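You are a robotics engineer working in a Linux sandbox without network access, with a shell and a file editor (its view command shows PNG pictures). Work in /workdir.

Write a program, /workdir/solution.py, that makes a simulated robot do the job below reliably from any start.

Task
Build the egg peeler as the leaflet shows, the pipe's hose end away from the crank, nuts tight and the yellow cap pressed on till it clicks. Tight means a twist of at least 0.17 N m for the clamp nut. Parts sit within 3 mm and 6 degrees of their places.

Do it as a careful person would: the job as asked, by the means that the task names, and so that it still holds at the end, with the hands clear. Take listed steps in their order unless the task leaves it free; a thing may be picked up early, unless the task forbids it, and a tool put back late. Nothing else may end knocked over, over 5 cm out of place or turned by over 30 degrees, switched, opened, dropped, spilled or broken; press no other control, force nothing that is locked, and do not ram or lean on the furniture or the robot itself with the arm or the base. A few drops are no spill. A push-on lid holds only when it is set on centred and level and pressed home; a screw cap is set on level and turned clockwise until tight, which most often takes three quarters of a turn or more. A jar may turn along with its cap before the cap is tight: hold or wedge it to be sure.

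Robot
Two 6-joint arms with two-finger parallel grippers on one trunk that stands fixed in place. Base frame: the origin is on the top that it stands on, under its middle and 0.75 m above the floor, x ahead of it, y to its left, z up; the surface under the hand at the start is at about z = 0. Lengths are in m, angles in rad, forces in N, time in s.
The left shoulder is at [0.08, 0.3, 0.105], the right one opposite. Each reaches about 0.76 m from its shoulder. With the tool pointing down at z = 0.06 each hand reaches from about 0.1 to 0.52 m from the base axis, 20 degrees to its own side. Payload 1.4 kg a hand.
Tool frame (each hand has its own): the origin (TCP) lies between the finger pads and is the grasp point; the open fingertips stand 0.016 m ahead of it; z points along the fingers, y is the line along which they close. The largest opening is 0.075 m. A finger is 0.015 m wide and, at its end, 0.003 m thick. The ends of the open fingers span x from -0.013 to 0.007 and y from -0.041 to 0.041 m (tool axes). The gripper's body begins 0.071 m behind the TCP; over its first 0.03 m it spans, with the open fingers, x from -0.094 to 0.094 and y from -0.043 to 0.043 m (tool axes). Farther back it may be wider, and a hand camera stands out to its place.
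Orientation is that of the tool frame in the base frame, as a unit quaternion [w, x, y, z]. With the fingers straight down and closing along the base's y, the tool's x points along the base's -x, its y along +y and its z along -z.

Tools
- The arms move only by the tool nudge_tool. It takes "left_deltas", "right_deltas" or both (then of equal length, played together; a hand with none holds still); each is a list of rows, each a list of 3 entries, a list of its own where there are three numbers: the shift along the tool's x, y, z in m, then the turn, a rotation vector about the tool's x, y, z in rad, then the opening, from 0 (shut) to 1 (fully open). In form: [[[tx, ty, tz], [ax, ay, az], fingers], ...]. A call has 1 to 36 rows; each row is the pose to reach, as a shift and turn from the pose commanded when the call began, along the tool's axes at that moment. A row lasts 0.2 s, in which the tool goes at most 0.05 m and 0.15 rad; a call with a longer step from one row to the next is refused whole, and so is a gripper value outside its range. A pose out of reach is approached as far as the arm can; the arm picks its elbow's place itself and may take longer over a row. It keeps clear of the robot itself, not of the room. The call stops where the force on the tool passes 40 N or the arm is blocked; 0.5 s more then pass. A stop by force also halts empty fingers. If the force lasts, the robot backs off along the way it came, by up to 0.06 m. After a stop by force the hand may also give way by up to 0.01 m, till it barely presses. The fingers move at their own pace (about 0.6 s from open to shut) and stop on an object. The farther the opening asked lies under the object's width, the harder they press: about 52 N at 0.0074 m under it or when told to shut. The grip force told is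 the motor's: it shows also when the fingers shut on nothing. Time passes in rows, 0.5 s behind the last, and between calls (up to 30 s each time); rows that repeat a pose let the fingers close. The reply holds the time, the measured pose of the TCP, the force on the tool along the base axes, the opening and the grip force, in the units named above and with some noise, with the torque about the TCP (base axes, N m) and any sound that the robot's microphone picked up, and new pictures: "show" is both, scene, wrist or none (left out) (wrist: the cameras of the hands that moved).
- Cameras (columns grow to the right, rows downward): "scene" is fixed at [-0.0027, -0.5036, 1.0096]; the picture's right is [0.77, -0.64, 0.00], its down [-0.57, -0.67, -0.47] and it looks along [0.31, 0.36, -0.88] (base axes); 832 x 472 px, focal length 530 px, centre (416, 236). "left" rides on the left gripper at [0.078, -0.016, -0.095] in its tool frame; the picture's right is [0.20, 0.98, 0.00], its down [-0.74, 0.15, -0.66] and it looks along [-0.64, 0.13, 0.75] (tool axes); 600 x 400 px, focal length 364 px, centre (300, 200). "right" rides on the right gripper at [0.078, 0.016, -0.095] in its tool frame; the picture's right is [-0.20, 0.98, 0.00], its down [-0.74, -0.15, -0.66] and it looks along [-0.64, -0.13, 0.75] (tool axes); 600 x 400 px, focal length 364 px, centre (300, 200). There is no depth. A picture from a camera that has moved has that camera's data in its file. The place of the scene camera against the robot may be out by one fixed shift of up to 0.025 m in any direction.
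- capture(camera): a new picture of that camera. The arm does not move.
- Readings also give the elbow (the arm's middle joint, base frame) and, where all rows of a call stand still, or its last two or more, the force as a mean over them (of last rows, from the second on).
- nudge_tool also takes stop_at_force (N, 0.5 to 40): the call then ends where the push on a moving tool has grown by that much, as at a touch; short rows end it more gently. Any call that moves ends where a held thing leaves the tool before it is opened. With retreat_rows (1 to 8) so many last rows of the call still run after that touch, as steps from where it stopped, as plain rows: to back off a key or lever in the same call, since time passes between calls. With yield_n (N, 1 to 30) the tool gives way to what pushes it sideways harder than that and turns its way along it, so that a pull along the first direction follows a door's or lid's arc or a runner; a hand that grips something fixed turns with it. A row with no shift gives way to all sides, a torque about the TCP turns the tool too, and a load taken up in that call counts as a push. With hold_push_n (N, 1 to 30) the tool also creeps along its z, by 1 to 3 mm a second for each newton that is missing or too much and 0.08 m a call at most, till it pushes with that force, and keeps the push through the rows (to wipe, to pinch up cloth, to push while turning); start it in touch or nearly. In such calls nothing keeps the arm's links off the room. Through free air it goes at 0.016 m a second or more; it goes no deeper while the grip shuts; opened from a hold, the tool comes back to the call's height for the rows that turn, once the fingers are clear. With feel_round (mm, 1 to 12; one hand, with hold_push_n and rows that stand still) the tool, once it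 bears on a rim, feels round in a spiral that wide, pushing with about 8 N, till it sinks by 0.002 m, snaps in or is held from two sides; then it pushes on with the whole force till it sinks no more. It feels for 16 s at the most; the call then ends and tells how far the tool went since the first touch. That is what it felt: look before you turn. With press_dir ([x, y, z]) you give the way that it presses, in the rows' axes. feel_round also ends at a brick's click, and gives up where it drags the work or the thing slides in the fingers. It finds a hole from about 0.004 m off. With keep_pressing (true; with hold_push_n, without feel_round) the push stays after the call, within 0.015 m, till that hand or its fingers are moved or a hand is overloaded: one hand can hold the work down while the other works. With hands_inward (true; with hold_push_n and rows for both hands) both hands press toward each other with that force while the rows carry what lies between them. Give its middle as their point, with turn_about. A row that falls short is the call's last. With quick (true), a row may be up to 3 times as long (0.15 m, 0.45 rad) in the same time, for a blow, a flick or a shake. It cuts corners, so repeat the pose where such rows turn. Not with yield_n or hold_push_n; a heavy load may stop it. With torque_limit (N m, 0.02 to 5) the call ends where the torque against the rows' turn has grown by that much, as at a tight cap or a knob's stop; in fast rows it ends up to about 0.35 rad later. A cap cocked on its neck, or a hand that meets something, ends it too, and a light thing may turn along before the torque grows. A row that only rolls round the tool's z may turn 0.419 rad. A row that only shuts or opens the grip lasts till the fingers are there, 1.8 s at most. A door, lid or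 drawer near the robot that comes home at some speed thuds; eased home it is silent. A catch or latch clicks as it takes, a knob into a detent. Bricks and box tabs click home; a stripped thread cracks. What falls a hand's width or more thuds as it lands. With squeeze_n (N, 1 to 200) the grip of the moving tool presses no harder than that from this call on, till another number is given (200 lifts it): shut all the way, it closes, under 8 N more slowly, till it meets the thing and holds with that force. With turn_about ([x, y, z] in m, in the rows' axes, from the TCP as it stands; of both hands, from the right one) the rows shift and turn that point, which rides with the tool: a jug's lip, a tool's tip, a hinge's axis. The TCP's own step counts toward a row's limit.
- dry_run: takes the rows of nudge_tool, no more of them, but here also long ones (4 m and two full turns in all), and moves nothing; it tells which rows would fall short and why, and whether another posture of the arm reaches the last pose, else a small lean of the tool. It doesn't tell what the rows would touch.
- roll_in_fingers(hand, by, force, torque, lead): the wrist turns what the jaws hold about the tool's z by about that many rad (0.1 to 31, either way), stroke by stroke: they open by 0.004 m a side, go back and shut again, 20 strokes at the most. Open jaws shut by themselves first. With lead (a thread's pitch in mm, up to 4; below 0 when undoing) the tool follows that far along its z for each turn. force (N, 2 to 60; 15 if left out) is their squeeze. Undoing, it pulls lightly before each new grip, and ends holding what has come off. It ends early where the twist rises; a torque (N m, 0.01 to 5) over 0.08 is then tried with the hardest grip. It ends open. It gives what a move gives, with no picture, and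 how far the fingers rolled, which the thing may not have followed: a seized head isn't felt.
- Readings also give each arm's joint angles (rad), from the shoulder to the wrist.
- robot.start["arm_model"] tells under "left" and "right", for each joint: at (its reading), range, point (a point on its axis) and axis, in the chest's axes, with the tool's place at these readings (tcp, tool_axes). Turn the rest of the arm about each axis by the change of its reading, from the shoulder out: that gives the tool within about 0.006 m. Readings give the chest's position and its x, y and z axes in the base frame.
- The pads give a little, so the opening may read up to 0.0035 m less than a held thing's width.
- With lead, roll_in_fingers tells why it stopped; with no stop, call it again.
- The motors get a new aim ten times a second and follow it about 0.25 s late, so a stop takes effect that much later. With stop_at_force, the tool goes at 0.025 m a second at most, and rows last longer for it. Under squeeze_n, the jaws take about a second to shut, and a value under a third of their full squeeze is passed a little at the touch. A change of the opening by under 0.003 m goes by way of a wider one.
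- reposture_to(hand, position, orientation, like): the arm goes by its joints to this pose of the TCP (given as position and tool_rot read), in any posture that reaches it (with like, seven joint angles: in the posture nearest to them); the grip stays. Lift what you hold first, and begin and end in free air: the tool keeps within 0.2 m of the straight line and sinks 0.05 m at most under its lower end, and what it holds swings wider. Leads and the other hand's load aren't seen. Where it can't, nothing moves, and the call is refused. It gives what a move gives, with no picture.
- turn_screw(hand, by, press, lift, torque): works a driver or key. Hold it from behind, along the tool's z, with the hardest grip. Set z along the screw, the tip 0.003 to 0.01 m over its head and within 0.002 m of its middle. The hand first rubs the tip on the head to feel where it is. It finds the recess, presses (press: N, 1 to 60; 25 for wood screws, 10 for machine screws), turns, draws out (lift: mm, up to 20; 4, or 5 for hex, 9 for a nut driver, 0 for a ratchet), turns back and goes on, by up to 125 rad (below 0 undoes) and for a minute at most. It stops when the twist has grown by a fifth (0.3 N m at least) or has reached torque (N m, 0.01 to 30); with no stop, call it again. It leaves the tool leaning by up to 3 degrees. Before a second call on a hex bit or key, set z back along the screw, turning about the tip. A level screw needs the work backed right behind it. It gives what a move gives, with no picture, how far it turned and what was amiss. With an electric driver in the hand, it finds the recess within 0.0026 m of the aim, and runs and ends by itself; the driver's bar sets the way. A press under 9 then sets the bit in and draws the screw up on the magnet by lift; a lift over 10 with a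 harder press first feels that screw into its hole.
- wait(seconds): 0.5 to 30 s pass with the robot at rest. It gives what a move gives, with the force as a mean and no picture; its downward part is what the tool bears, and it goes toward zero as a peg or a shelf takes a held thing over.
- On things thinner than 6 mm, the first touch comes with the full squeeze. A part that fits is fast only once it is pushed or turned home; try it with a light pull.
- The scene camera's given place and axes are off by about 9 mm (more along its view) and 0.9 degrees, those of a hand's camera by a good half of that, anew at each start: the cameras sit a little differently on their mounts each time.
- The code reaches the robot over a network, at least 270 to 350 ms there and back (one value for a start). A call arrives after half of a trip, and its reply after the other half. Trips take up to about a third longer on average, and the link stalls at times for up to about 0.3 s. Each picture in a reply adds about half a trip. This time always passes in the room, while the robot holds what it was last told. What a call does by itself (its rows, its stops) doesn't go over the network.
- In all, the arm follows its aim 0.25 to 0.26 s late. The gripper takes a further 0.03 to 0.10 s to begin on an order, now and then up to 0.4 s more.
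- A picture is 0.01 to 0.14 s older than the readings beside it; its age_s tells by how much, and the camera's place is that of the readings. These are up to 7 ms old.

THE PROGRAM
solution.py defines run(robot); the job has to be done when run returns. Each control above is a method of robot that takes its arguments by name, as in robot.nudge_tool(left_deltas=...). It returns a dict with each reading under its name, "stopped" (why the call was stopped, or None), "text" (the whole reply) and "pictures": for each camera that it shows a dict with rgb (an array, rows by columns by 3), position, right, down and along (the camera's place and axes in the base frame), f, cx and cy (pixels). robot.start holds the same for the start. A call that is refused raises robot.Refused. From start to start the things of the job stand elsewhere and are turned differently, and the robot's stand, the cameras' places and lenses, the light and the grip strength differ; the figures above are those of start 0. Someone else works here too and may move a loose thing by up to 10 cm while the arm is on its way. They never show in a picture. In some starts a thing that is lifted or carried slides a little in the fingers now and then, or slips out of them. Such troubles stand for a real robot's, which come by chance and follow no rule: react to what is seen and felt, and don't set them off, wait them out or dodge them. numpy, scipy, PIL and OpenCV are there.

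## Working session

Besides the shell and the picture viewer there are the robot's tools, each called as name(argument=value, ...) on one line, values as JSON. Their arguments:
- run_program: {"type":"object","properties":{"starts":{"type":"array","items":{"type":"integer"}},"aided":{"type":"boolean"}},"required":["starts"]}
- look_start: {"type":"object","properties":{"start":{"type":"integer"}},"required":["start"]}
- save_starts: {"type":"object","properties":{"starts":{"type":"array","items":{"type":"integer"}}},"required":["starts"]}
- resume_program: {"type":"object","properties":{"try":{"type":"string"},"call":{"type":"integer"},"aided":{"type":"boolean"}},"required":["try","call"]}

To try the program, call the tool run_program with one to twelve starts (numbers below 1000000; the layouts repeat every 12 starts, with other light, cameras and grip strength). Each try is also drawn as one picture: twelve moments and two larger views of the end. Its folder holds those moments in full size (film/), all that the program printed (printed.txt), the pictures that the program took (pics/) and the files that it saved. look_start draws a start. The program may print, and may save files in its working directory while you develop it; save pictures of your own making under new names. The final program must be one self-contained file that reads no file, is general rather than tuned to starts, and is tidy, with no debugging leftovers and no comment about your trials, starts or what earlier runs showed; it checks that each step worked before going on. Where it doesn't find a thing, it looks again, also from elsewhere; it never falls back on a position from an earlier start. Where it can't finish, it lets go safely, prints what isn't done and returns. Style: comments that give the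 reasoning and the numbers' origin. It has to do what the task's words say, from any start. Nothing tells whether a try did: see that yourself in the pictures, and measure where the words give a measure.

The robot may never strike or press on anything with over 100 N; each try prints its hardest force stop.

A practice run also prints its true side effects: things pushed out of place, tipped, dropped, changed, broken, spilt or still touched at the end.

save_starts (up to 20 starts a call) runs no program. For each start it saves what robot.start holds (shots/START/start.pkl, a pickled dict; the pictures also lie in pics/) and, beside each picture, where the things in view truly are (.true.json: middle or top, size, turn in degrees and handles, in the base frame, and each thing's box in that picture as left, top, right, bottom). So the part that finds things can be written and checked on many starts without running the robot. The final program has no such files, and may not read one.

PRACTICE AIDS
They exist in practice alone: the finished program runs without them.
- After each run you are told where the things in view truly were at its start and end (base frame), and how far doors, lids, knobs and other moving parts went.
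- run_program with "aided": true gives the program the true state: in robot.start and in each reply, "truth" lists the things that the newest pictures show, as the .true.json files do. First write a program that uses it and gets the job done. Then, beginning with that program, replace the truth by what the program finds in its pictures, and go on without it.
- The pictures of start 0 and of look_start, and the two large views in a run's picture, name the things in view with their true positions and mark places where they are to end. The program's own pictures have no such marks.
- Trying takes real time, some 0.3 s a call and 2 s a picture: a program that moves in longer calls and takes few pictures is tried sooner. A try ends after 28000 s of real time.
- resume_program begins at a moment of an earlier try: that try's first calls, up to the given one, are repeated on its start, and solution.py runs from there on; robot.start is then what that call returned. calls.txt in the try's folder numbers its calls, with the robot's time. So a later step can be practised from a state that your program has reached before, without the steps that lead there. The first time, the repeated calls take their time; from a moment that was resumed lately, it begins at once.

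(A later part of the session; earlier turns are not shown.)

```bash
cd /workdir; sed -n 1,140p src/c_vision.py; cat devtools.py; cat t131.py
```

```text
# ---------------------------------------------------------------- the gripper as the camera sees it

# Corners of one finger's outline in the tool frame (mm), with y counted from its pad.
FINGER_OUTLINE = np.array([(-52.7, 2.27, -37.45), (-7.04, -0.39, 13.75), (4.67, 0.19, 16.38),
                           (5.92, 2.58, 16.25), (6.21, 7.4, -11.79), (6.36, 22.69, -48.73)])
FINGER_TIP = [(-7, 0, 14), (5, 0, 16.3), (-7, 2.6, 14), (6, 2.6, 16.3),
              (-30, 0, -12), (6.2, 0, -12), (-30, 7.4, -12), (6.2, 7.4, -12)]
FINGER_ROOT = FINGER_TIP[4:] + [(-82, 0, -70), (6.4, 0, -70), (-82, 22, -70), (6.4, 32, -70)]
FINGER = {side: Shape([hull(np.array(corners) * [1, side, 1]) for corners in (FINGER_TIP, FINGER_ROOT)])
          for side in BOTH}


def fingers_at(tool, gap):
    return [(FINGER[side], tool @ shift(y=side * gap / 2)) for side in BOTH]


class FingerOutline:
    """The edges of the open fingers that stand out against any background."""

    def __init__(self, gap):
        corners = [(FINGER_OUTLINE * [1, side, 1]) * MM + [0, side * gap / 2, 0] for side in BOTH]
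        self.edges = np.vstack([line_points(a, b) for row in corners for a, b in zip(row, row[1:])])

    def outline(self, eye):
        return self.edges

    def hides(self, X, eye):
        return np.zeros(len(X), bool)


# ---------------------------------------------------------------- pictures

# Colours as (hue, spread of hue, least saturation). Hue and saturation are the angle and the
# length of (log red/green, log blue/green), which do not depend on the brightness.
HUES = {"green": (-140, 28, 0.18), "yellow": (-80, 15, 0.42), "orange": (-46, 14, 0.68),
        "copper": (-44, 18, 0.55), "blue": (128, 28, 0.25), "red": (-6, 22, 0.35),
        "teal": (174, 22, 0.16), "wood": (-52, 16, 0.3)}


def ramp(x, low, high):
    return np.clip((x - low) / (high - low), 0, 1)


def gradients(image):
    """Gradients of brightness and of two colour differences, relative to the local brightness."""
    image = cv2.GaussianBlur(image, (0, 0), 0.7)
    grey = image.mean(axis=2)
    layers = np.dstack([grey, image[..., 0] - image[..., 1], image[..., 2] - image[..., 1]])
    level = 32 * (cv2.GaussianBlur(grey, (0, 0), 6) + 30)[..., None]  # 32: the Scharr kernel's gain
    return cv2.Scharr(layers, -1, 1, 0) / level, cv2.Scharr(layers, -1, 0, 1) / level


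def edge_maps(gx, gy, spread):
    """For eight directions, how clearly (0 to 1) an edge facing that way lies near each pixel."""
    xx, xy, yy = (gx ** 2).sum(2), (gx * gy).sum(2), (gy ** 2).sum(2)
    maps = []
    for angle in np.arange(8) * np.pi / 8:
        c, s = np.float32([np.cos(angle), np.sin(angle)])
        along = np.maximum(xx * c * c + 2 * xy * c * s + yy * s * s, 0)
        power = along * (along / (xx + yy + 1e-9)) ** 6
        near = cv2.dilate(power / (power + 0.035 ** 2), np.ones((spread, spread), np.uint8))
        maps.append(cv2.GaussianBlur(near, (0, 0), spread / 3))
    return np.array(maps)


def direction_bin(normal):
    return np.round(np.arctan2(normal[..., 1], normal[..., 0]) * 8 / np.pi).astype(int) % 8


class View:
    """A picture of a hand camera, with the joint angles and the opening that it was taken at."""

    def __init__(self, picture, arm, joints, gap):
        self.arm, self.joints, self.gap = arm, joints, gap
        self.focal = picture["f"]
        self.centre = np.array([picture["cx"], picture["cy"]]) - 0.5
        image = picture["rgb"].astype(np.float32)
        self.height, self.width = image.shape[:2]
        # The table fills much of every picture and is grey: it gives the white balance.
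        sample = image[::4, ::4].reshape(-1, 3) + 1
        grey = sample.mean(axis=1)
        plain = (np.ptp(sample, axis=1) < 0.25 * grey) & (grey > 50)
        if plain.sum() > 200:
            image /= np.median(sample[plain] / grey[plain, None], axis=0)
        self.image = image
        self.gx, self.gy = gradients(image)
        self.refresh()

    def refresh(self):
        """Take the camera's place from the arm's present calibration."""
        self.tool = self.arm.true_tool(self.joints)
        self.pose = self.tool @ self.arm.mount
        self.eye = self.pose[:3, 3]
        self.fingers = fingers_at(self.tool, self.gap)

    def local(self, X):
        return (X - self.eye) @ self.pose[:3, :3]

    def pixels(self, X):
        X = self.local(X)
        return self.centre + self.focal * X[..., :2] / np.maximum(X[..., 2:], 1e-3)

    def at_height(self, T, z):
        """T, moved along the line of sight to that height."""
        sight = T[:3, 3] - self.eye
        return shift(*sight * (z - T[2, 3]) / sight[2]) @ T

    def errors(self, T):
        """The variance that the errors of the arm and of the models add to a pose fitted here. What
        rests on a thing's apparent size, its distance and its tilt toward the camera, suffers most."""
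        sight = T[:3, 3] - self.eye
        along = np.outer(unit(sight), unit(sight))
        return block_diag((1.2 * MM) ** 2 * np.eye(3) + 0.02 ** 2 * np.outer(sight, sight),
                          (0.4 * DEG) ** 2 * np.eye(3) + (1.5 * DEG) ** 2 * (np.eye(3) - along))

    def frames(self, X):
        """Whether points fall into the picture; its lowest tenth shows the gripper's body."""
        u, v = np.moveaxis(self.pixels(X), -1, 0)
        return (u > 3) & (u < self.width - 4) & (v > 3) & (v < 0.9 * self.height)

    def shows(self, X, hiders=()):
        clear = self.frames(X)
        for shape, T in [*self.fingers, *hiders]:
            if clear.any():
                back = inv(T)
                clear[clear] = ~shape.hides(apply(back, X[clear]), apply(back, self.eye), 0.7 * MM)
        return clear

    def edges_of(self, shape, T, hiders=(), most=1200):
        """The shape's edge points that are in sight, and their share of those facing the camera."""
        eye = apply(inv(T), self.eye)
        edges = shape.outline(eye)
        framed = self.frames(apply(T, edges[:, :3]))
        edges = thinned(edges[framed], most)
        edges = edges[~shape.hides(edges[:, :3], eye)]
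        clear = self.shows(apply(T, edges[:, :3]), hiders)
        return edges[clear], framed.mean() * clear.sum() / max(len(edges), 1)

from lib import *
OFF={'drive roller':14,'idle roller':3.5,'spray pipe':-15.7}
def true_centre(th):
    k=th.kind; c={'bearing clamp':(0,0,12),'crank wheel':(0,0,10)}.get(k.name,(OFF.get(k.name,0),0,0)); return apply(th.pose,np.array(c)*MM)
def report(sc,TR):
    used=set(); out=[]
    for th in sc.things:
        if th.kind not in PARTS: out.append(f'{th.kind.name[:4]}{th.belief:.2f}@{th.place[0]*1000:.0f},{th.place[1]*1000:.0f},{heading(th.pose[:,0])/DEG:.0f}'); continue
        c=true_centre(th); C=[(np.linalg.norm(c-t['centre']),i) for i,t in enumerate(TR) if t['name']==th.kind.name]
        d,i=min(C) if C else (9,-1); nm=th.kind.name.split()[-1][:4]
        if d<0.02: used.add(i); out.append(f'{nm}{th.belief:.2f}'+(f'({d*1000:.0f})' if d>0.004 else ''))
        else: out.append(f'!!{nm}{th.belief:.2f}@{c[0]*1000:.0f},{c[1]*1000:.0f},{c[2]*1000:.0f}')
    print('  ',' '.join(out)); print('   MISSED',[(t['name'],t['centre']) for i,t in enumerate(TR) if i not in used and t['name'] in KINDS and 'frame' not in t['name']],'lack',[k.name for k in sc.missing(PARTS)])
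class Spy:
    """wraps the robot: keeps replies"""
    def __init__(s,r): s._r=r; s.start=r.start; s.Refused=r.Refused; s.log=[r.start]; s.n=0
    def __getattr__(s,n):
        f=getattr(s._r,n)
        def g(**kw):
            r=f(**kw); s.n+=n!='dry_run'; r['call']=(s.n,n,{k:v for k,v in kw.items() if 'deltas' not in k}); s.log.append(r); return r
        return g
import io
class _P(pickle.Pickler):
    def persistent_id(s,o):
        if isinstance(o,Kind): return ('k',o.name)
        if isinstance(o,Shape):
            for k in KINDS.values():
                if k.shape is o: return ('s',k.name)
            for h,x in FITTED_TRAYS.items():
                if x is o: return ('t',h)
        if isinstance(o,(Spy,Fake)): return ('r',0)
        if isinstance(o,(View,Overhead,Relief)): return ('n',0)
class _U(pickle.Unpickler):
    def persistent_load(s,p): return {'k':lambda:KINDS[p[1]],'s':lambda:KINDS[p[1]].shape,'t':lambda:FITTED_TRAYS[p[1]],'r':lambda:s.robot,'n':lambda:None}[p[0]]()
def save_job(J,f):
    with open(f,'wb') as o: _P(o).dump(J)
def open_job(f,robot):
    with open(f,'rb') as o: u=_U(o); u.robot=robot; J=u.load()
    for a in J.arms: a.__dict__.setdefault('setbacks',[]); a.__dict__.setdefault('width',0.)
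    for p in J.viewpoints.values(): p.__dict__.setdefault('freshness',np.ones(len(p.postures)))
    return J
def views_of(L,J):
    V=[]
    for r in L[1:]:
        for arm in J.arms:
            if arm.hand in r.get('pictures',{}): arm.read(r); V.append(View(r['pictures'][arm.hand],arm,arm.joints,arm.gap)); V[-1].n=r['call'][0]
    return V
import traceback
def short_trace(e):
    fr=traceback.extract_tb(e.__traceback__); print('EXC',repr(e)[:300],' < '.join(f'{f.name}:{f.lineno}' for f in fr[::-1][:5]),'|',fr[-1].line)
def resumed(robot,f,n):
    robot=Spy(robot); robot.n=n; J=open_job('/workdir/runs/'+f,robot); return robot,J
def mark(J,name=None):
    save_job(J,f'job{J.robot.n}.pkl'); print('MARK',J.robot.n,name or '')
def last_truth(robot,name):
    for r in robot.log[::-1]:
        T=[t for t in r.get('truth',[]) if name in t['name']]
        if T: return [(t['centre'],t['yaw'],t.get('tilt')) for t in T]
def dump(robot): pickle.dump(robot.log,open('log.pkl','wb'))
import lib, copy as _copy
class Spy2(Spy):
    """also snapshots the job at every picture, keeps pictures as JPEG, logs notes to a file"""
    job=None
    def __getattr__(s,n):
        f=getattr(s._r,n)
        def g(**kw):
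            r=f(**kw); s.n+=n!='dry_run'; q=dict(r); q['call']=(s.n,n,{k:(v if 'deltas' not in k else (len(v),v[-1])) for k,v in kw.items()}); s.t=r.get('t',getattr(s,'t',0))
            if r.get('pictures'):
                q['pictures']={h:dict(p,rgb=cv2.imencode('.jpg',p['rgb'],[cv2.IMWRITE_JPEG_QUALITY,96,cv2.IMWRITE_JPEG_SAMPLING_FACTOR,cv2.IMWRITE_JPEG_SAMPLING_FACTOR_444])[1]) for h,p in r['pictures'].items()}
                J=_copy.copy(s.job); J.viewpoints={}; J.pictures=None; J.sightings=[]; b=io.BytesIO(); _P(b).dump(J); q['job']=b.getvalue()
            if r.get('heard') or (r.get('stopped') and 'torque' not in r['stopped'] and 'amount asked' not in r['stopped']): lib.note('   !',r.get('heard') or '',(r.get('stopped') or '')[:150])
            q['aims']={a.hand:a.aim for a in s.job.arms}; q['rows']={k:v for k,v in kw.items() if 'deltas' in k}; s.write(q); s.last=r; return r
        return g
    def write(s,q):
        with open('log.pkl','ab') as f: pickle.dump(q,f)
ALLSTEPS=[st for steps in STAGES for st in steps]
_pid=_P.persistent_id; _pl=_U.persistent_load
_P.persistent_id=lambda s,o: ('st',ALLSTEPS.index(o)) if isinstance(o,Step) else _pid(s,o)
_U.persistent_load=lambda s,p: ALLSTEPS[p[1]] if p[0]=='st' else _pl(s,p)
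def state(L,n,back=0):
    """job and views at the last picture call <= n"""
    r=[r for r in L[1:] if 'job' in r and r['call'][0]<=n][-1-back]; u=_U(io.BytesIO(r['job'])); u.robot=None; J=u.load(); V=[]
    for arm in J.arms:
        arm.read(r)
        if arm.hand in r['pictures']: V.append(View(dict(r['pictures'][arm.hand],rgb=cv2.imdecode(r['pictures'][arm.hand]['rgb'],1)),arm,arm.joints,arm.gap))
    J.reply=r
    return J,V
def load_log(run):
    f=open(glob.glob(f'/workdir/runs/{run}/log.pkl')[0],'rb'); L=[]
    while True:
        try: L.append(pickle.load(f))
        except Exception: return L[0] if isinstance(L[0],list) else L
def drive(robot,quick=0,stages=None,final=True,then=None):
    spy=Spy2(robot); out=open('notes.txt','w',buffering=1); brief=[]; lib.QUICK=quick
    def note_(*a):
        s=' '.join((f'{x:.2f}' if isinstance(x,(float,np.floating)) else '['+' '.join(f'{y:.1f}' for y in x)+']' if isinstance(x,np.ndarray) else str(x)) for x in a)
        out.write(f'{spy.n} {spy.__dict__.get("t",0):.0f} {s}\n')
        if a[0]=='TROUBLE': brief.append(f'{spy.n}:{str(a[1])[:70]}')
    lib.note=note_; t0=time.time()
    J=spy.job=Job(spy); spy.write({k:v for k,v in robot.start.items() if k!='pictures'})
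    try:
        J.survey(); note_('SURVEYED',[(t.kind.name.split()[-1],int(t.place[0]*1000),int(t.place[1]*1000),round(t.belief,2)) for t in J.scene.things],'lack',[k.name for k in J.scene.missing(PARTS)])
        for i,steps in enumerate(STAGES):
        if then: then(J)
    except Exception as e:
        short_trace(e); out.write(traceback.format_exc())
    try:
        J.stand_clear()
        if final:
            for k in range(2): J.look_at(around(apply(J.scene.frame.pose,FRAME.shape.body),0.02),J.arms)
            J.park(J.arms)
    except Exception as e: short_trace(e)
    print('done',len(J.done),'calls',spy.n,'t',spy.t,'real',int(time.time()-t0),'|',' | '.join(brief)[:600])
from mockr import *
lib.fit=fakefit; lib.slid=lambda v,s,T,*a:T; lib.rate=lambda v,k,T,h,b,p:fakefit(v,k.shape,T,p,b,h)
lib.Lookout.seek=lambda s,k,p: s.scene.things.extend(t for t in s.all if t.kind is k and t not in s.scene.things)
lib.Rig.push=lambda s,arm,T,force,place=None: s.aim_at(arm,arm.joints_for(T),0.18); lib.Arm.orders=lambda s,a:a
print({k.name:(round(g.cost.max(),1),len(g.cost)) for k,g in GRASPS.items()})
for dx,dy in eval(sys.argv[1]):
    R=Mock(0); J=Job(R); sc=J.scene
    sc.things.append(Thing(FRAME,shift(0.331,0.107)@turn(EZ,-100*DEG)))
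    tr=Thing(TRAY,shift(0.38,-0.22)); tr.shape=FITTED_TRAYS['right']; tl=Thing(TRAY,shift(0.38,0.41)); tl.shape=FITTED_TRAYS['left']
    sc.things+=[Thing(LEAFLET,shift(0.555,0.1)),tr,tl,Thing(IDLER,shift(0.4245,0.4215,0.026)@turn(EZ,-90*DEG),1),Thing(DRIVE,shift(0.402+dx,0.424+dy,0.0205)@turn(EZ,-90*DEG),1)]; J.all=list(sc.things)
    def nt(*a):
        if a[0] in('PICK','TROUBLE','SET'): note(*a)
    lib.note=nt; print('case',dx,dy); t0=time.time()
    try: J.build(STAGES[2]); print('done',len(J.done),time.time()-t0)
    except MISHAPS as e: print('FAIL',e)
```

```bash
cd /workdir; cat src/k_fit.py src/l_job.py
```

```text
# ---------------------------------------------------------------- fitting parts to the frame

# How a guard goes into its slots, which are 5.6 mm wide and end 69.5 mm from the middle. Leaning by
# 12 degrees, its lowest edge may land anywhere in a slot or on the near lip, and can go 8 mm deep.
# Each move gives the two ends of that edge (mm from the middle between the slots' tops: toward the
# first end, the way it leans, up), a force (N), and the end that pushes with it.
GUARD_LEAN = 12 * DEG
SLOTTING = [([(65.5, -1.2, 3), (-71.5, -1.2, 13)], (0, 0, 0), 0),
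            ([(65.5, -1.2, -2), (-71.5, -1.2, 9)], (0, 0, -1.3), 0),
            ([(69.5, 2.3, -3), (-67.5, -1.2, 9)], (1.8, 2, -2), 0),
            ([(69.3, 1.3, -7.5), (-67.5, -1.2, 5)], (0.8, 0, -1.2), 0),
            ([(69.3, 1.3, -7.5), (-67.5, -1.2, -2)], (0.8, 0, -1), 1),
            ([(69.3, 1.3, -7.5), (-67.5, 2.3, -3)], (0.8, 2, -1.3), 1),
            ([(69.0, 1.3, -7.5), (-68.0, 1.3, -7.5)], (0.3, 0, -1.2), 1)]


class Fitter(Hands):

    def seat_pose(self, step, height):
        return self.scene.frame.pose @ shift(z=height) @ step.seat

    def seating(self, arm, step):
        """The best tool pose for putting the load, as it is held now, on its seat."""
        tools = (GRASPS[step.kind].symmetries @ inv(arm.hold))[None]
        cost = self.seating_costs(arm, step, tools, np.array([arm.width]), self.relief(arm), True)[0]
        tools = self.seat_pose(step, 0) @ tools[0]
        if not np.isfinite(cost.min()):
            arm.setbacks += [T for T in tools[::1 + len(tools) // 12] if T[2, 2] < -0.3]
            raise Trouble(f"the {step.kind.name} can't be fitted as it is held")
        return tools[np.argmin(cost + 0.5 * np.linalg.norm(tools[:, :3, :3] - arm.tool[:3, :3], axis=(1, 2)))]

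    def onto(self, arm, step, height):
        """The tool pose that has the load so much over its seat, turned no more than it must be."""
        return step.kind.nearest(self.seat_pose(step, height), arm.tool @ arm.hold) @ inv(arm.hold)

    def off_seat(self, step, T, height):
        """How far a part at T is from being so much over its seat: a shift and a turn."""
        return gap_between(T, step.kind.nearest(self.seat_pose(step, height), T))

    def clear_view(self, view):
        """That view if it shows enough of the frame past the load, else one from a little aside."""
        arm, whole, relief = view.arm, self.scene.assembly(), self.relief(view.arm)

        def worth(q):
            imagined = copy.copy(view)
            imagined.joints = q
            imagined.refresh()
            return min(imagined.edges_of(whole, self.scene.frame.pose, arm.held(imagined), 300)[1], 0.4)

        if worth(view.joints) > 0.22:
            return view
        options = [(0.0, view.joints)]
        for far, angle in itertools.product((0.05, 0.09, 0.14), np.arange(0, 360, 45) * DEG):
            q = self.over(arm, shift(far * np.cos(angle), far * np.sin(angle)) @ view.tool, 0.015)
            if arm.ease(q) > 0.03 and crowding(arm.hand, q) < -0.01 \
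                    and clearance(relief, arm.true_tool(q[None]), arm.gap, 6, arm.load_points()) > 0.012:
                options.append((worth(q) - 1.5 * far, q))
        self.go(arm, max(options, key=lambda option: option[0])[1])
        return self.look(arm)

    def bring(self, arm, step):
        """Carry the load to just over its seat; tell how well the frame's place is known there."""
        self.go(arm, self.over(arm, shift(z=step.entry) @ self.seating(arm, step), 0.042))
        view = self.look(arm)
        self.fit_load(view)
        known = self.place_frame(self.clear_view(view))
        self.go(arm, arm.joints_for(shift(z=step.entry + 5 * MM) @ self.seating(arm, step)))
        return known

    def line_up(self, arm, known, goal):
        """Hold the load where goal() says, by the latest pictures, within the parts' millimetre of play."""
        for _ in range(3):
            view = self.look(arm)
            self.fit_load(view)
            before, known = self.scene.frame.pose, self.fit_frame(view, known)
            self.settle(arm, goal(), 1.2 * MM)
            note("  off", gap_between(arm.tool, goal()) * U)
            if FRAME.apart(self.scene.frame.pose, before) < 1.2 * MM:
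                break

    def height(self, arm, step):
        return self.off_seat(step, arm.tool @ arm.hold, 0)[2]

    def along_guide(self, arm, step, height):
        """Like `onto`, but straight under a load that has entered: its guide knows best."""
        return shift(*self.off_seat(step, arm.tool @ arm.hold, 0)[:2]) @ self.onto(arm, step, height)

    def lower(self, arm, step, aside):
        """Lower the load, most gently over the first 12 mm, where it may catch. It is pushed with
        4 N where it sticks, and onto a seat that is to bear it."""
        first = max(min(self.height(arm, step), step.entry) - 12 * MM, step.release)
        entered = self.sink(arm, shift(*aside) @ self.onto(arm, step, first), 5 * MM)
        for _ in range(3):
            down = entered and self.sink(arm, self.along_guide(arm, step, step.release), 12 * MM)
            height = self.height(arm, step)
            if not down or step.release < step.rest + 5 * MM:
                self.push(arm, self.along_guide(arm, step, max(height - MM, step.release)), -4 * EZ)
            entered = self.height(arm, step) < height - 4 * MM
            if down or not entered:
                break
        note(" down", self.off_seat(step, arm.tool @ arm.hold, step.release) * U, arm.force, self.stopped[:60])

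    def is_down(self, arm, step):
        self.fit_load(self.look(arm))
        off = self.off_seat(step, arm.tool @ arm.hold, step.release)
        return np.linalg.norm(off[:2]) < 5 * MM and off[2] < 4 * MM and np.linalg.norm(off[3:]) < 4 * DEG

    def centre(self, arm, step):
        """Shift a roller that is down to the middle of its lengthwise play, which is all of the task's
        3 mm. The aim goes on by millimetres till pictures show that the hand has followed: up to 4 mm
        go into the joints' friction and play."""
        self.relax(arm)
        with contextlib.suppress(Missing):  # with too little of the frame in sight, it is left as it is
            for _ in range(8):
                self.fit_frame(self.look(arm), leeway(1.5, 0.5, 0.1, 0.15))
                axis = self.scene.frame.pose[:3, 0]
                along = self.off_seat(step, arm.tool @ arm.hold, 0)[:3] @ axis
                note("   centre", along / MM, self.off_seat(step, arm.tool @ arm.hold, step.release) * U, arm.force)
                if abs(along) < 0.8 * MM:
                    break
                self.glide(arm, shift(*-MM * np.sign(along) * axis) @ arm.tool, keep=1)

    def drop_in(self, arm, step, known, attempt):
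        """Lower the load straight onto its seat. Where it catches, lift it off and try 2 mm aside:
        the arm is too soft to drag it there."""
        self.line_up(arm, known, lambda: self.onto(arm, step, step.entry + 3 * MM))
        aside = np.zeros(3)
        for angle in (0, 180, 90, 270, None):
            self.lower(arm, step, aside)
            if self.is_down(arm, step):
                if step.kind in (DRIVE, IDLER):
                    self.centre(arm, step)
                return True
            off = self.off_seat(step, arm.tool @ arm.hold, 0)
            if angle is None or np.linalg.norm(off[3:]) > 6 * DEG or np.linalg.norm(off[:2]) > 7 * MM:
                return False
            angle += 45 * attempt + 90 * (step.kind is PAN)  # the pan has least play across the frame
            aside = self.scene.frame.pose[:3, :3] @ rot(EZ * angle * DEG) @ EX * 2 * MM
            self.relax(arm)
            self.glide(arm, shift(*aside) @ self.onto(arm, step, off[2] + 6 * MM), keep=0)
            self.settle(arm, shift(*aside) @ self.onto(arm, step, off[2] + 6 * MM), 0.9 * MM)

    def aslant(self, arm, step, signs, ends):
        """The tool pose that has the guard leaning, with the ends of its lowest edge at places as
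        in SLOTTING, and those places. `signs` tell which end goes first and which way it leans."""
        first, second = np.array(ends) * [*signs, 1] * MM + (82 * MM - step.seat[2, 3]) * EZ
        R = swing(EX, unit(first - second) * signs[0]) @ rot(-EX * signs[1] * GUARD_LEAN)
        T = self.seat_pose(step, 0) @ pose(R, first) @ shift(*GUARD.shape.corners.min(0) * [*signs, -1])
        return GUARD.nearest(T, arm.tool @ arm.hold) @ inv(arm.hold), apply(self.seat_pose(step, 0), [first, second])

    def slot_in(self, arm, step, known, attempt):
        """A guard has under a millimetre of play and no chamfers, and its slots are out of sight. So
        it goes in aslant, one end after the other, and is pushed against their walls to find them."""
        bias = np.array([0, (0, -1.5, 1.5)[attempt], 0])
        choices = list(itertools.product(BOTH, BOTH))
        tools = np.array([[self.aslant(arm, step, signs, SLOTTING[0][0])[0] for signs in choices]])
        cost = grasp_costs(arm, np.eye(4), tools, np.array([arm.width]), self.relief(arm), 0, True)[0]
        # The end nearer to the fingers goes first, and in turn the other if that fails.
        first = np.sign(apply(inv(self.seat_pose(step, 0)), arm.tool[:3, 3])[0]) * (-1) ** attempt
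        signs = choices[np.argmin(np.minimum(cost, 50) + [3 * (end != first) for end, _ in choices])]
        note("  slot", signs, cost, first)
        self.glide(arm, shift(z=3 * MM) @ self.aslant(arm, step, signs, SLOTTING[0][0])[0])
        self.line_up(arm, known, lambda: self.aslant(arm, step, signs, SLOTTING[0][0] + bias)[0])
        for ends, force, end in SLOTTING[1:]:
            T, places = self.aslant(arm, step, signs, ends + bias)
            self.push(arm, T, self.scene.frame.pose[:3, :3] @ (np.array(force) * [*signs, 1]), places[end])
            reached = apply(arm.tool @ inv(T), places)
            note("   ends", (apply(inv(self.seat_pose(step, 0)), reached) / MM * [*signs, 1]).ravel(), arm.force)
            if np.linalg.norm((reached - places)[:, :2], axis=1).max() > 7.5 * MM:  # it has slid over a wall
                return False
        self.glide(arm, self.along_guide(arm, step, self.height(arm, step)), keep=0)
        self.lower(arm, step, np.zeros(3))
        return self.is_down(arm, step)

    def insert(self, arm, step):
        for attempt in range(3):
            if (self.slot_in if step.kind is GUARD else self.drop_in)(arm, step, self.bring(arm, step), attempt):
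                return
            self.relax(arm)
            self.rise(arm, step.entry + 0.015 - self.height(arm, step))
        arm.setbacks.append(self.onto(arm, step, 0))
        raise Trouble(f"the {step.kind.name} does not go onto its seat")

    def see_on_seat(self, view, thing, step, expected):
        """Find a part that has been let go at its seat, or has stuck on the way down to it."""
        hiders = self.scene.hiders(view, self.seat_pose(step, 0), thing.kind.radius, [thing] + self.scene.of(TRAY))
        best = None
        for height in [expected, *np.arange(0, step.entry + 5 * MM, 5 * MM)]:
            match = rate(view, thing.kind, self.seat_pose(step, height), hiders, (5, 3, 1.5, 0.8), leeway(1, 3, 2, 2))
            if best is None or match.score > best.score + 0.08:
                best = match
            if best.score > 0.6:
                break
        if thing.kind is WHEEL:
            best = with_handle(view, best, hiders)
        if thing.kind.long:
            shifted = [rate(view, thing.kind, best.pose @ shift(x * MM), hiders, (4, 2.5, 1.5, 0.8), leeway(2, 2, 1, 1))
                       for x in (0, -6, 6, -12, 12, -18, 18)]
            best = max(shifted, key=lambda match: match.score + 0.015 * (match is shifted[0]))
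            note("   along", np.array([m.score for m in shifted]) * 100, np.array([self.off_seat(step, m.pose, 0)[:3] @ self.scene.frame.pose[:3, 0] for m in shifted]) / MM)
        note(" seated", thing.kind.name, best.score, best.share, self.off_seat(step, best.pose, expected) * U)
        return best

    def check_seat(self, arm, thing, step):
        """Count a part as fitted if it is seen within the task's 3 mm and safely within its 6 degrees.
        Lengthwise, its neighbours keep a long part within those 3 mm or else 10 mm off. Heights are
        what one picture tells worst, and no part but a nut that is upside down can lie too low."""
        thing.pose, views = self.seat_pose(step, step.rest), []
        for _ in range(3):
            views.append(self.view_of(thing, arm, views) if views or thing.kind.long else self.look(arm))
            self.place_frame(views[-1])
            match = self.see_on_seat(views[-1], thing, step, step.rest)
            off = self.off_seat(step, match.pose, step.rest)
            if thing.kind is NUT and match.score > 0.5 and off[2] < -3 * MM:  # it has slid past the thread
                match = match._replace(pose=match.pose @ turn(EX, np.pi))
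                continue
            apart = off[:3] @ self.scene.frame.pose[:3, :3] * [0.6 if thing.kind.long else 1, 1, 0.7 * (off[2] > 0)]
            if match.score > 0.33 and np.linalg.norm(apart) < 3 * MM and np.linalg.norm(off[3:]) < 5 * DEG:
                thing.seat, thing.pose = shift(z=step.rest) @ step.seat, self.seat_pose(step, step.rest)
                return
            if len(views) > 1 and match.score > 0.5:
                break
        if match.score < 0.33:
            raise Missing(thing)
        thing.pose = match.pose
        raise Trouble(f"the {thing.kind.name} is not down on its seat")

    def plan_strokes(self, nut, step):
        """The arm, and the tool poses over the nut's seat, of the longest easy clockwise stroke.
        The hand stays 2.5 mm high, so that the pads cover the nut all along its 6 mm of thread."""
        leans = turns(1, np.pi + np.arange(-50, 51, 5) * DEG) @ shift(PAD_MIDDLE, 0, -11 * MM)
        tools = shift(z=2.5 * MM) @ turns(2, -np.arange(0, 2 * np.pi, STROKE_STEP)) @ leans[:, None]
        best = (0,)
        for arm in self.arms:
            cost = np.tile(grasp_costs(arm, self.seat_pose(step, 0), tools, np.full(len(tools), NUT_OPENING),
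                                       self.relief(arm, [nut]), 0.004), 2)
            for n in range(4, 20):
                worst = sliding_window_view(cost, n, axis=1).max(-1)
                k, first = np.unravel_index(worst.argmin(), worst.shape)
                worth = (n - 1) / (2.5 + worst[k, first])
                if worth > best[0]:
                    best = worth, arm, tools[k, np.arange(first, first + n) % tools.shape[1]]
        if len(best) == 1:
            raise Trouble("no hand can turn the nut")
        return best[1:]

    def stroke(self, arm, tools):
        """Turn the nut through these poses or till it resists, open and go back; tell how far
        it went, and whether its twist stopped it."""
        self.settle(arm, tools[0], 1.8 * MM)
        start, path = arm.tool, arm.joints_for(tools)
        path += joint_angles(arm.hand, arm.aim) - arm.joints
        rows = np.linspace(0, len(path) - 1, int(strides(tools).sum() / 0.93) + 2)
        ahead = [np.interp(rows, np.arange(len(path)), angles) for angles in path.T]
        arm.opening = 0.0
        self.play({arm: np.array([arm.aim, *tool_pose(arm.hand, np.transpose(ahead))[1:]])}, torque_limit=NUT_TWIST)
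        turned, stopped = -gap_between(arm.tool, start)[5], self.stopped
        note("   stroke", turned / DEG, gap_between(arm.tool, start)[:3] / MM, arm.gap / MM, stopped[:70])
        if not arm.grips or (stopped and "torque" not in stopped):
            raise Trouble("the fingers came off the nut")
        arm.opening = NUT_OPENING / FULL_GAP
        back = path[max(int(turned / STROKE_STEP - 0.5), 0)::-1]
        self.play({arm: np.array([arm.aim, *paced(arm.hand, np.r_[[joint_angles(arm.hand, arm.aim)], back], 2.4)])},
                  quick=True)
        return turned, bool(stopped)

    def tighten(self, nut, step):
        arm, tools = self.plan_strokes(nut, step)
        note("TURN", arm.hand, len(tools) * 7.5 - 7.5, (self.seat_pose(step, 0) @ tools[0])[:3, 2] * 10, tools[0][:3, 3] / MM)
        arm.opening = NUT_OPENING / FULL_GAP
        self.go(arm, self.over(arm, self.seat_pose(step, 0) @ tools[len(tools) // 2], 0.03))
        self.place_frame(self.look(arm))
        tools = self.seat_pose(step, 0) @ tools
        self.go(arm, self.over(arm, tools[0], 0.022))
        self.descend(arm, self.way_down(arm, tools[0], 0.025))
        total, held_fast = 0.0, 0
        while held_fast < 2:  # the second stroke in a row that the twist stops has to stop at once
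            if total > 11 * 2 * np.pi:  # a nut's 6 mm of thread take six and a half turns
                raise Trouble("the nut turns without getting tight")
            turned, resisted = self.stroke(arm, tools)
            total += turned + 5 * DEG
            held_fast = resisted * (held_fast + 1 if turned < 15 * DEG else 1)
        self.lift_clear(arm)
        nut.seat = step.seat
        view = self.look(arm)
        self.place_frame(view)
        match = self.see_on_seat(view, nut, step, 0)
        note("TIGHT", total / 2 / np.pi)
        if match.score < 0.33 or self.off_seat(step, match.pose, 0)[2] > 2.5 * MM:
            raise Trouble("the nut resists before it is down")

    def press_home(self, arm, step):
        """Press the cap on while the fingers keep it level, 3 N harder each time; its catch takes about 11 N."""
        T = self.along_guide(arm, step, self.height(arm, step) - MM)
        for force in range(7, 29, 3):
            self.push(arm, T, -force * EZ)
            note("  press", force, arm.force, self.off_seat(step, arm.tool @ arm.hold, 0) * U, self.heard, self.stopped[:60])
            if "snap" in self.heard or "click" in self.heard:
                return
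        arm.setbacks.append(T)
        raise Trouble("the cap has not clicked")


STROKE_STEP = 7.5 * DEG
NUT_OPENING = 0.029  # 3 mm to spare on each side of a nut
NUT_TWIST = 0.32  # the task's 0.17 N m, and up to 0.1 N m that the wrist's friction adds to the reading


# ---------------------------------------------------------------- the job

MISHAPS = Trouble, ValueError, IndexError  # the last two come of sums with a pose that is out of reach


class Job(Fitter):

    def __init__(self, robot):
        super().__init__(robot)
        self.placed = {}  # the part that is on each step's seat
        self.done = set()

    def choose(self, steps):
        """Of the parts and seats that are left of one stage, the pair to begin with."""
        kind = steps[0].kind
        if not self.scene.loose(kind):
            self.seek(kind, [])
        things = self.scene.loose(kind)
        if not things:
            raise Trouble(f"no {kind.name} is to be seen")
        if len(things) == len(steps) == 1:
            return things[0], steps[0]
        costs = np.minimum([[self.plan(thing, step, False).cost for step in steps] for thing in things], 15)
        i, j = min(zip(*linear_sum_assignment(costs)), key=lambda pair: costs[pair])
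        return things[i], steps[j]

    def advance(self, steps):
        """Do one of these steps, or bring a part nearer to its seat."""
        step = next((step for step in steps if step in self.placed), None)
        if step is None:
            thing, step = self.choose(steps)
            carry = self.pick(thing, step)
            if carry.makeshift:
                return self.ease_out(carry.arm)
            if carry.stop is not None:
                return self.set_down(carry.arm, carry.stop)
            self.heard = ""
            self.insert(carry.arm, step)
            if step.kind is CAP:
                self.press_home(carry.arm, step)
            self.let_go(carry.arm)
            if step.kind is not CAP:  # its click has told that it is home
                self.check_seat(carry.arm, thing, step)
            self.placed[step], self.regrasps = thing, 0
        thing = self.placed[step]
        if step.kind is NUT:
            self.tighten(thing, step)
        thing.seat, thing.pose = step.seat, self.seat_pose(step, 0)
        self.done.add(step)

    def free_hands(self):
        """Take each hand off whatever it is at. A load that has slipped out is returned, with the
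        way that it was carried."""
        lost = []
        for arm in self.arms:
            if arm.load and not arm.grips:
                lost.append((arm.load, np.linspace(arm.load.place, (arm.tool @ arm.hold)[:3, 3], 8)))
                arm.load = None
            if not arm.load and arm.opening == 0:
                self.let_go(arm)
            elif clearance(self.relief(), arm.tool[None], arm.gap, 4, arm.load_points()) < 0.012:
                self.relax(arm)
                self.lift_clear(arm)
        return lost

    def recover(self, trouble):
        """Get back to empty hands and a true picture of the table."""
        lost = self.free_hands()
        thing = getattr(trouble, "thing", None)
        if thing is self.scene.frame:
            self.seek_frame()
        elif thing is not None and thing in self.scene.things:
            lost.append((thing, [thing.place]))
            if isinstance(trouble, Missing):
                self.scene.mirages.append(thing)
        for thing, _ in lost:
            self.scene.things.remove(thing)
        for arm in self.arms:
            if arm.load:
                self.fit_load(self.look(arm))
                self.set_down(arm, None if self.scene.under(arm.load.place) is self.scene.frame else arm.load.pose)
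        for thing, places in lost:
            self.seek(thing.kind, places)

    def build(self, steps):
        """Do one stage of the leaflet, taking up again whatever goes wrong."""
        trouble = None
        for _ in range(8 + 4 * len(steps)):
            try:
                if trouble:
                    self.recover(trouble)
                    trouble = None
                self.advance([step for step in steps if step not in self.done])
            except MISHAPS as new:
                note("TROUBLE", new)
                trouble = new
            if self.done.issuperset(steps):
                return
        raise trouble or Trouble(f"the {steps[0].kind.name} can't be brought to its seat")

    def stand_clear(self):
        self.free_hands()
        for arm in self.arms:
            if arm.load:
                self.put_back(arm)
        self.park(self.arms)


def run(robot):
    job = Job(robot)
    try:
        job.survey()
        for steps in STAGES:
            job.build(steps)
    except MISHAPS as trouble:
        left = [step.kind.name for steps in STAGES for step in steps if step not in job.done]
        print(f"Gave up, as {trouble}. Not done: {', '.join(left)}.")
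    try:
        job.stand_clear()
    except MISHAPS as trouble:
        print(f"The hands are not clear: {trouble}.")
```

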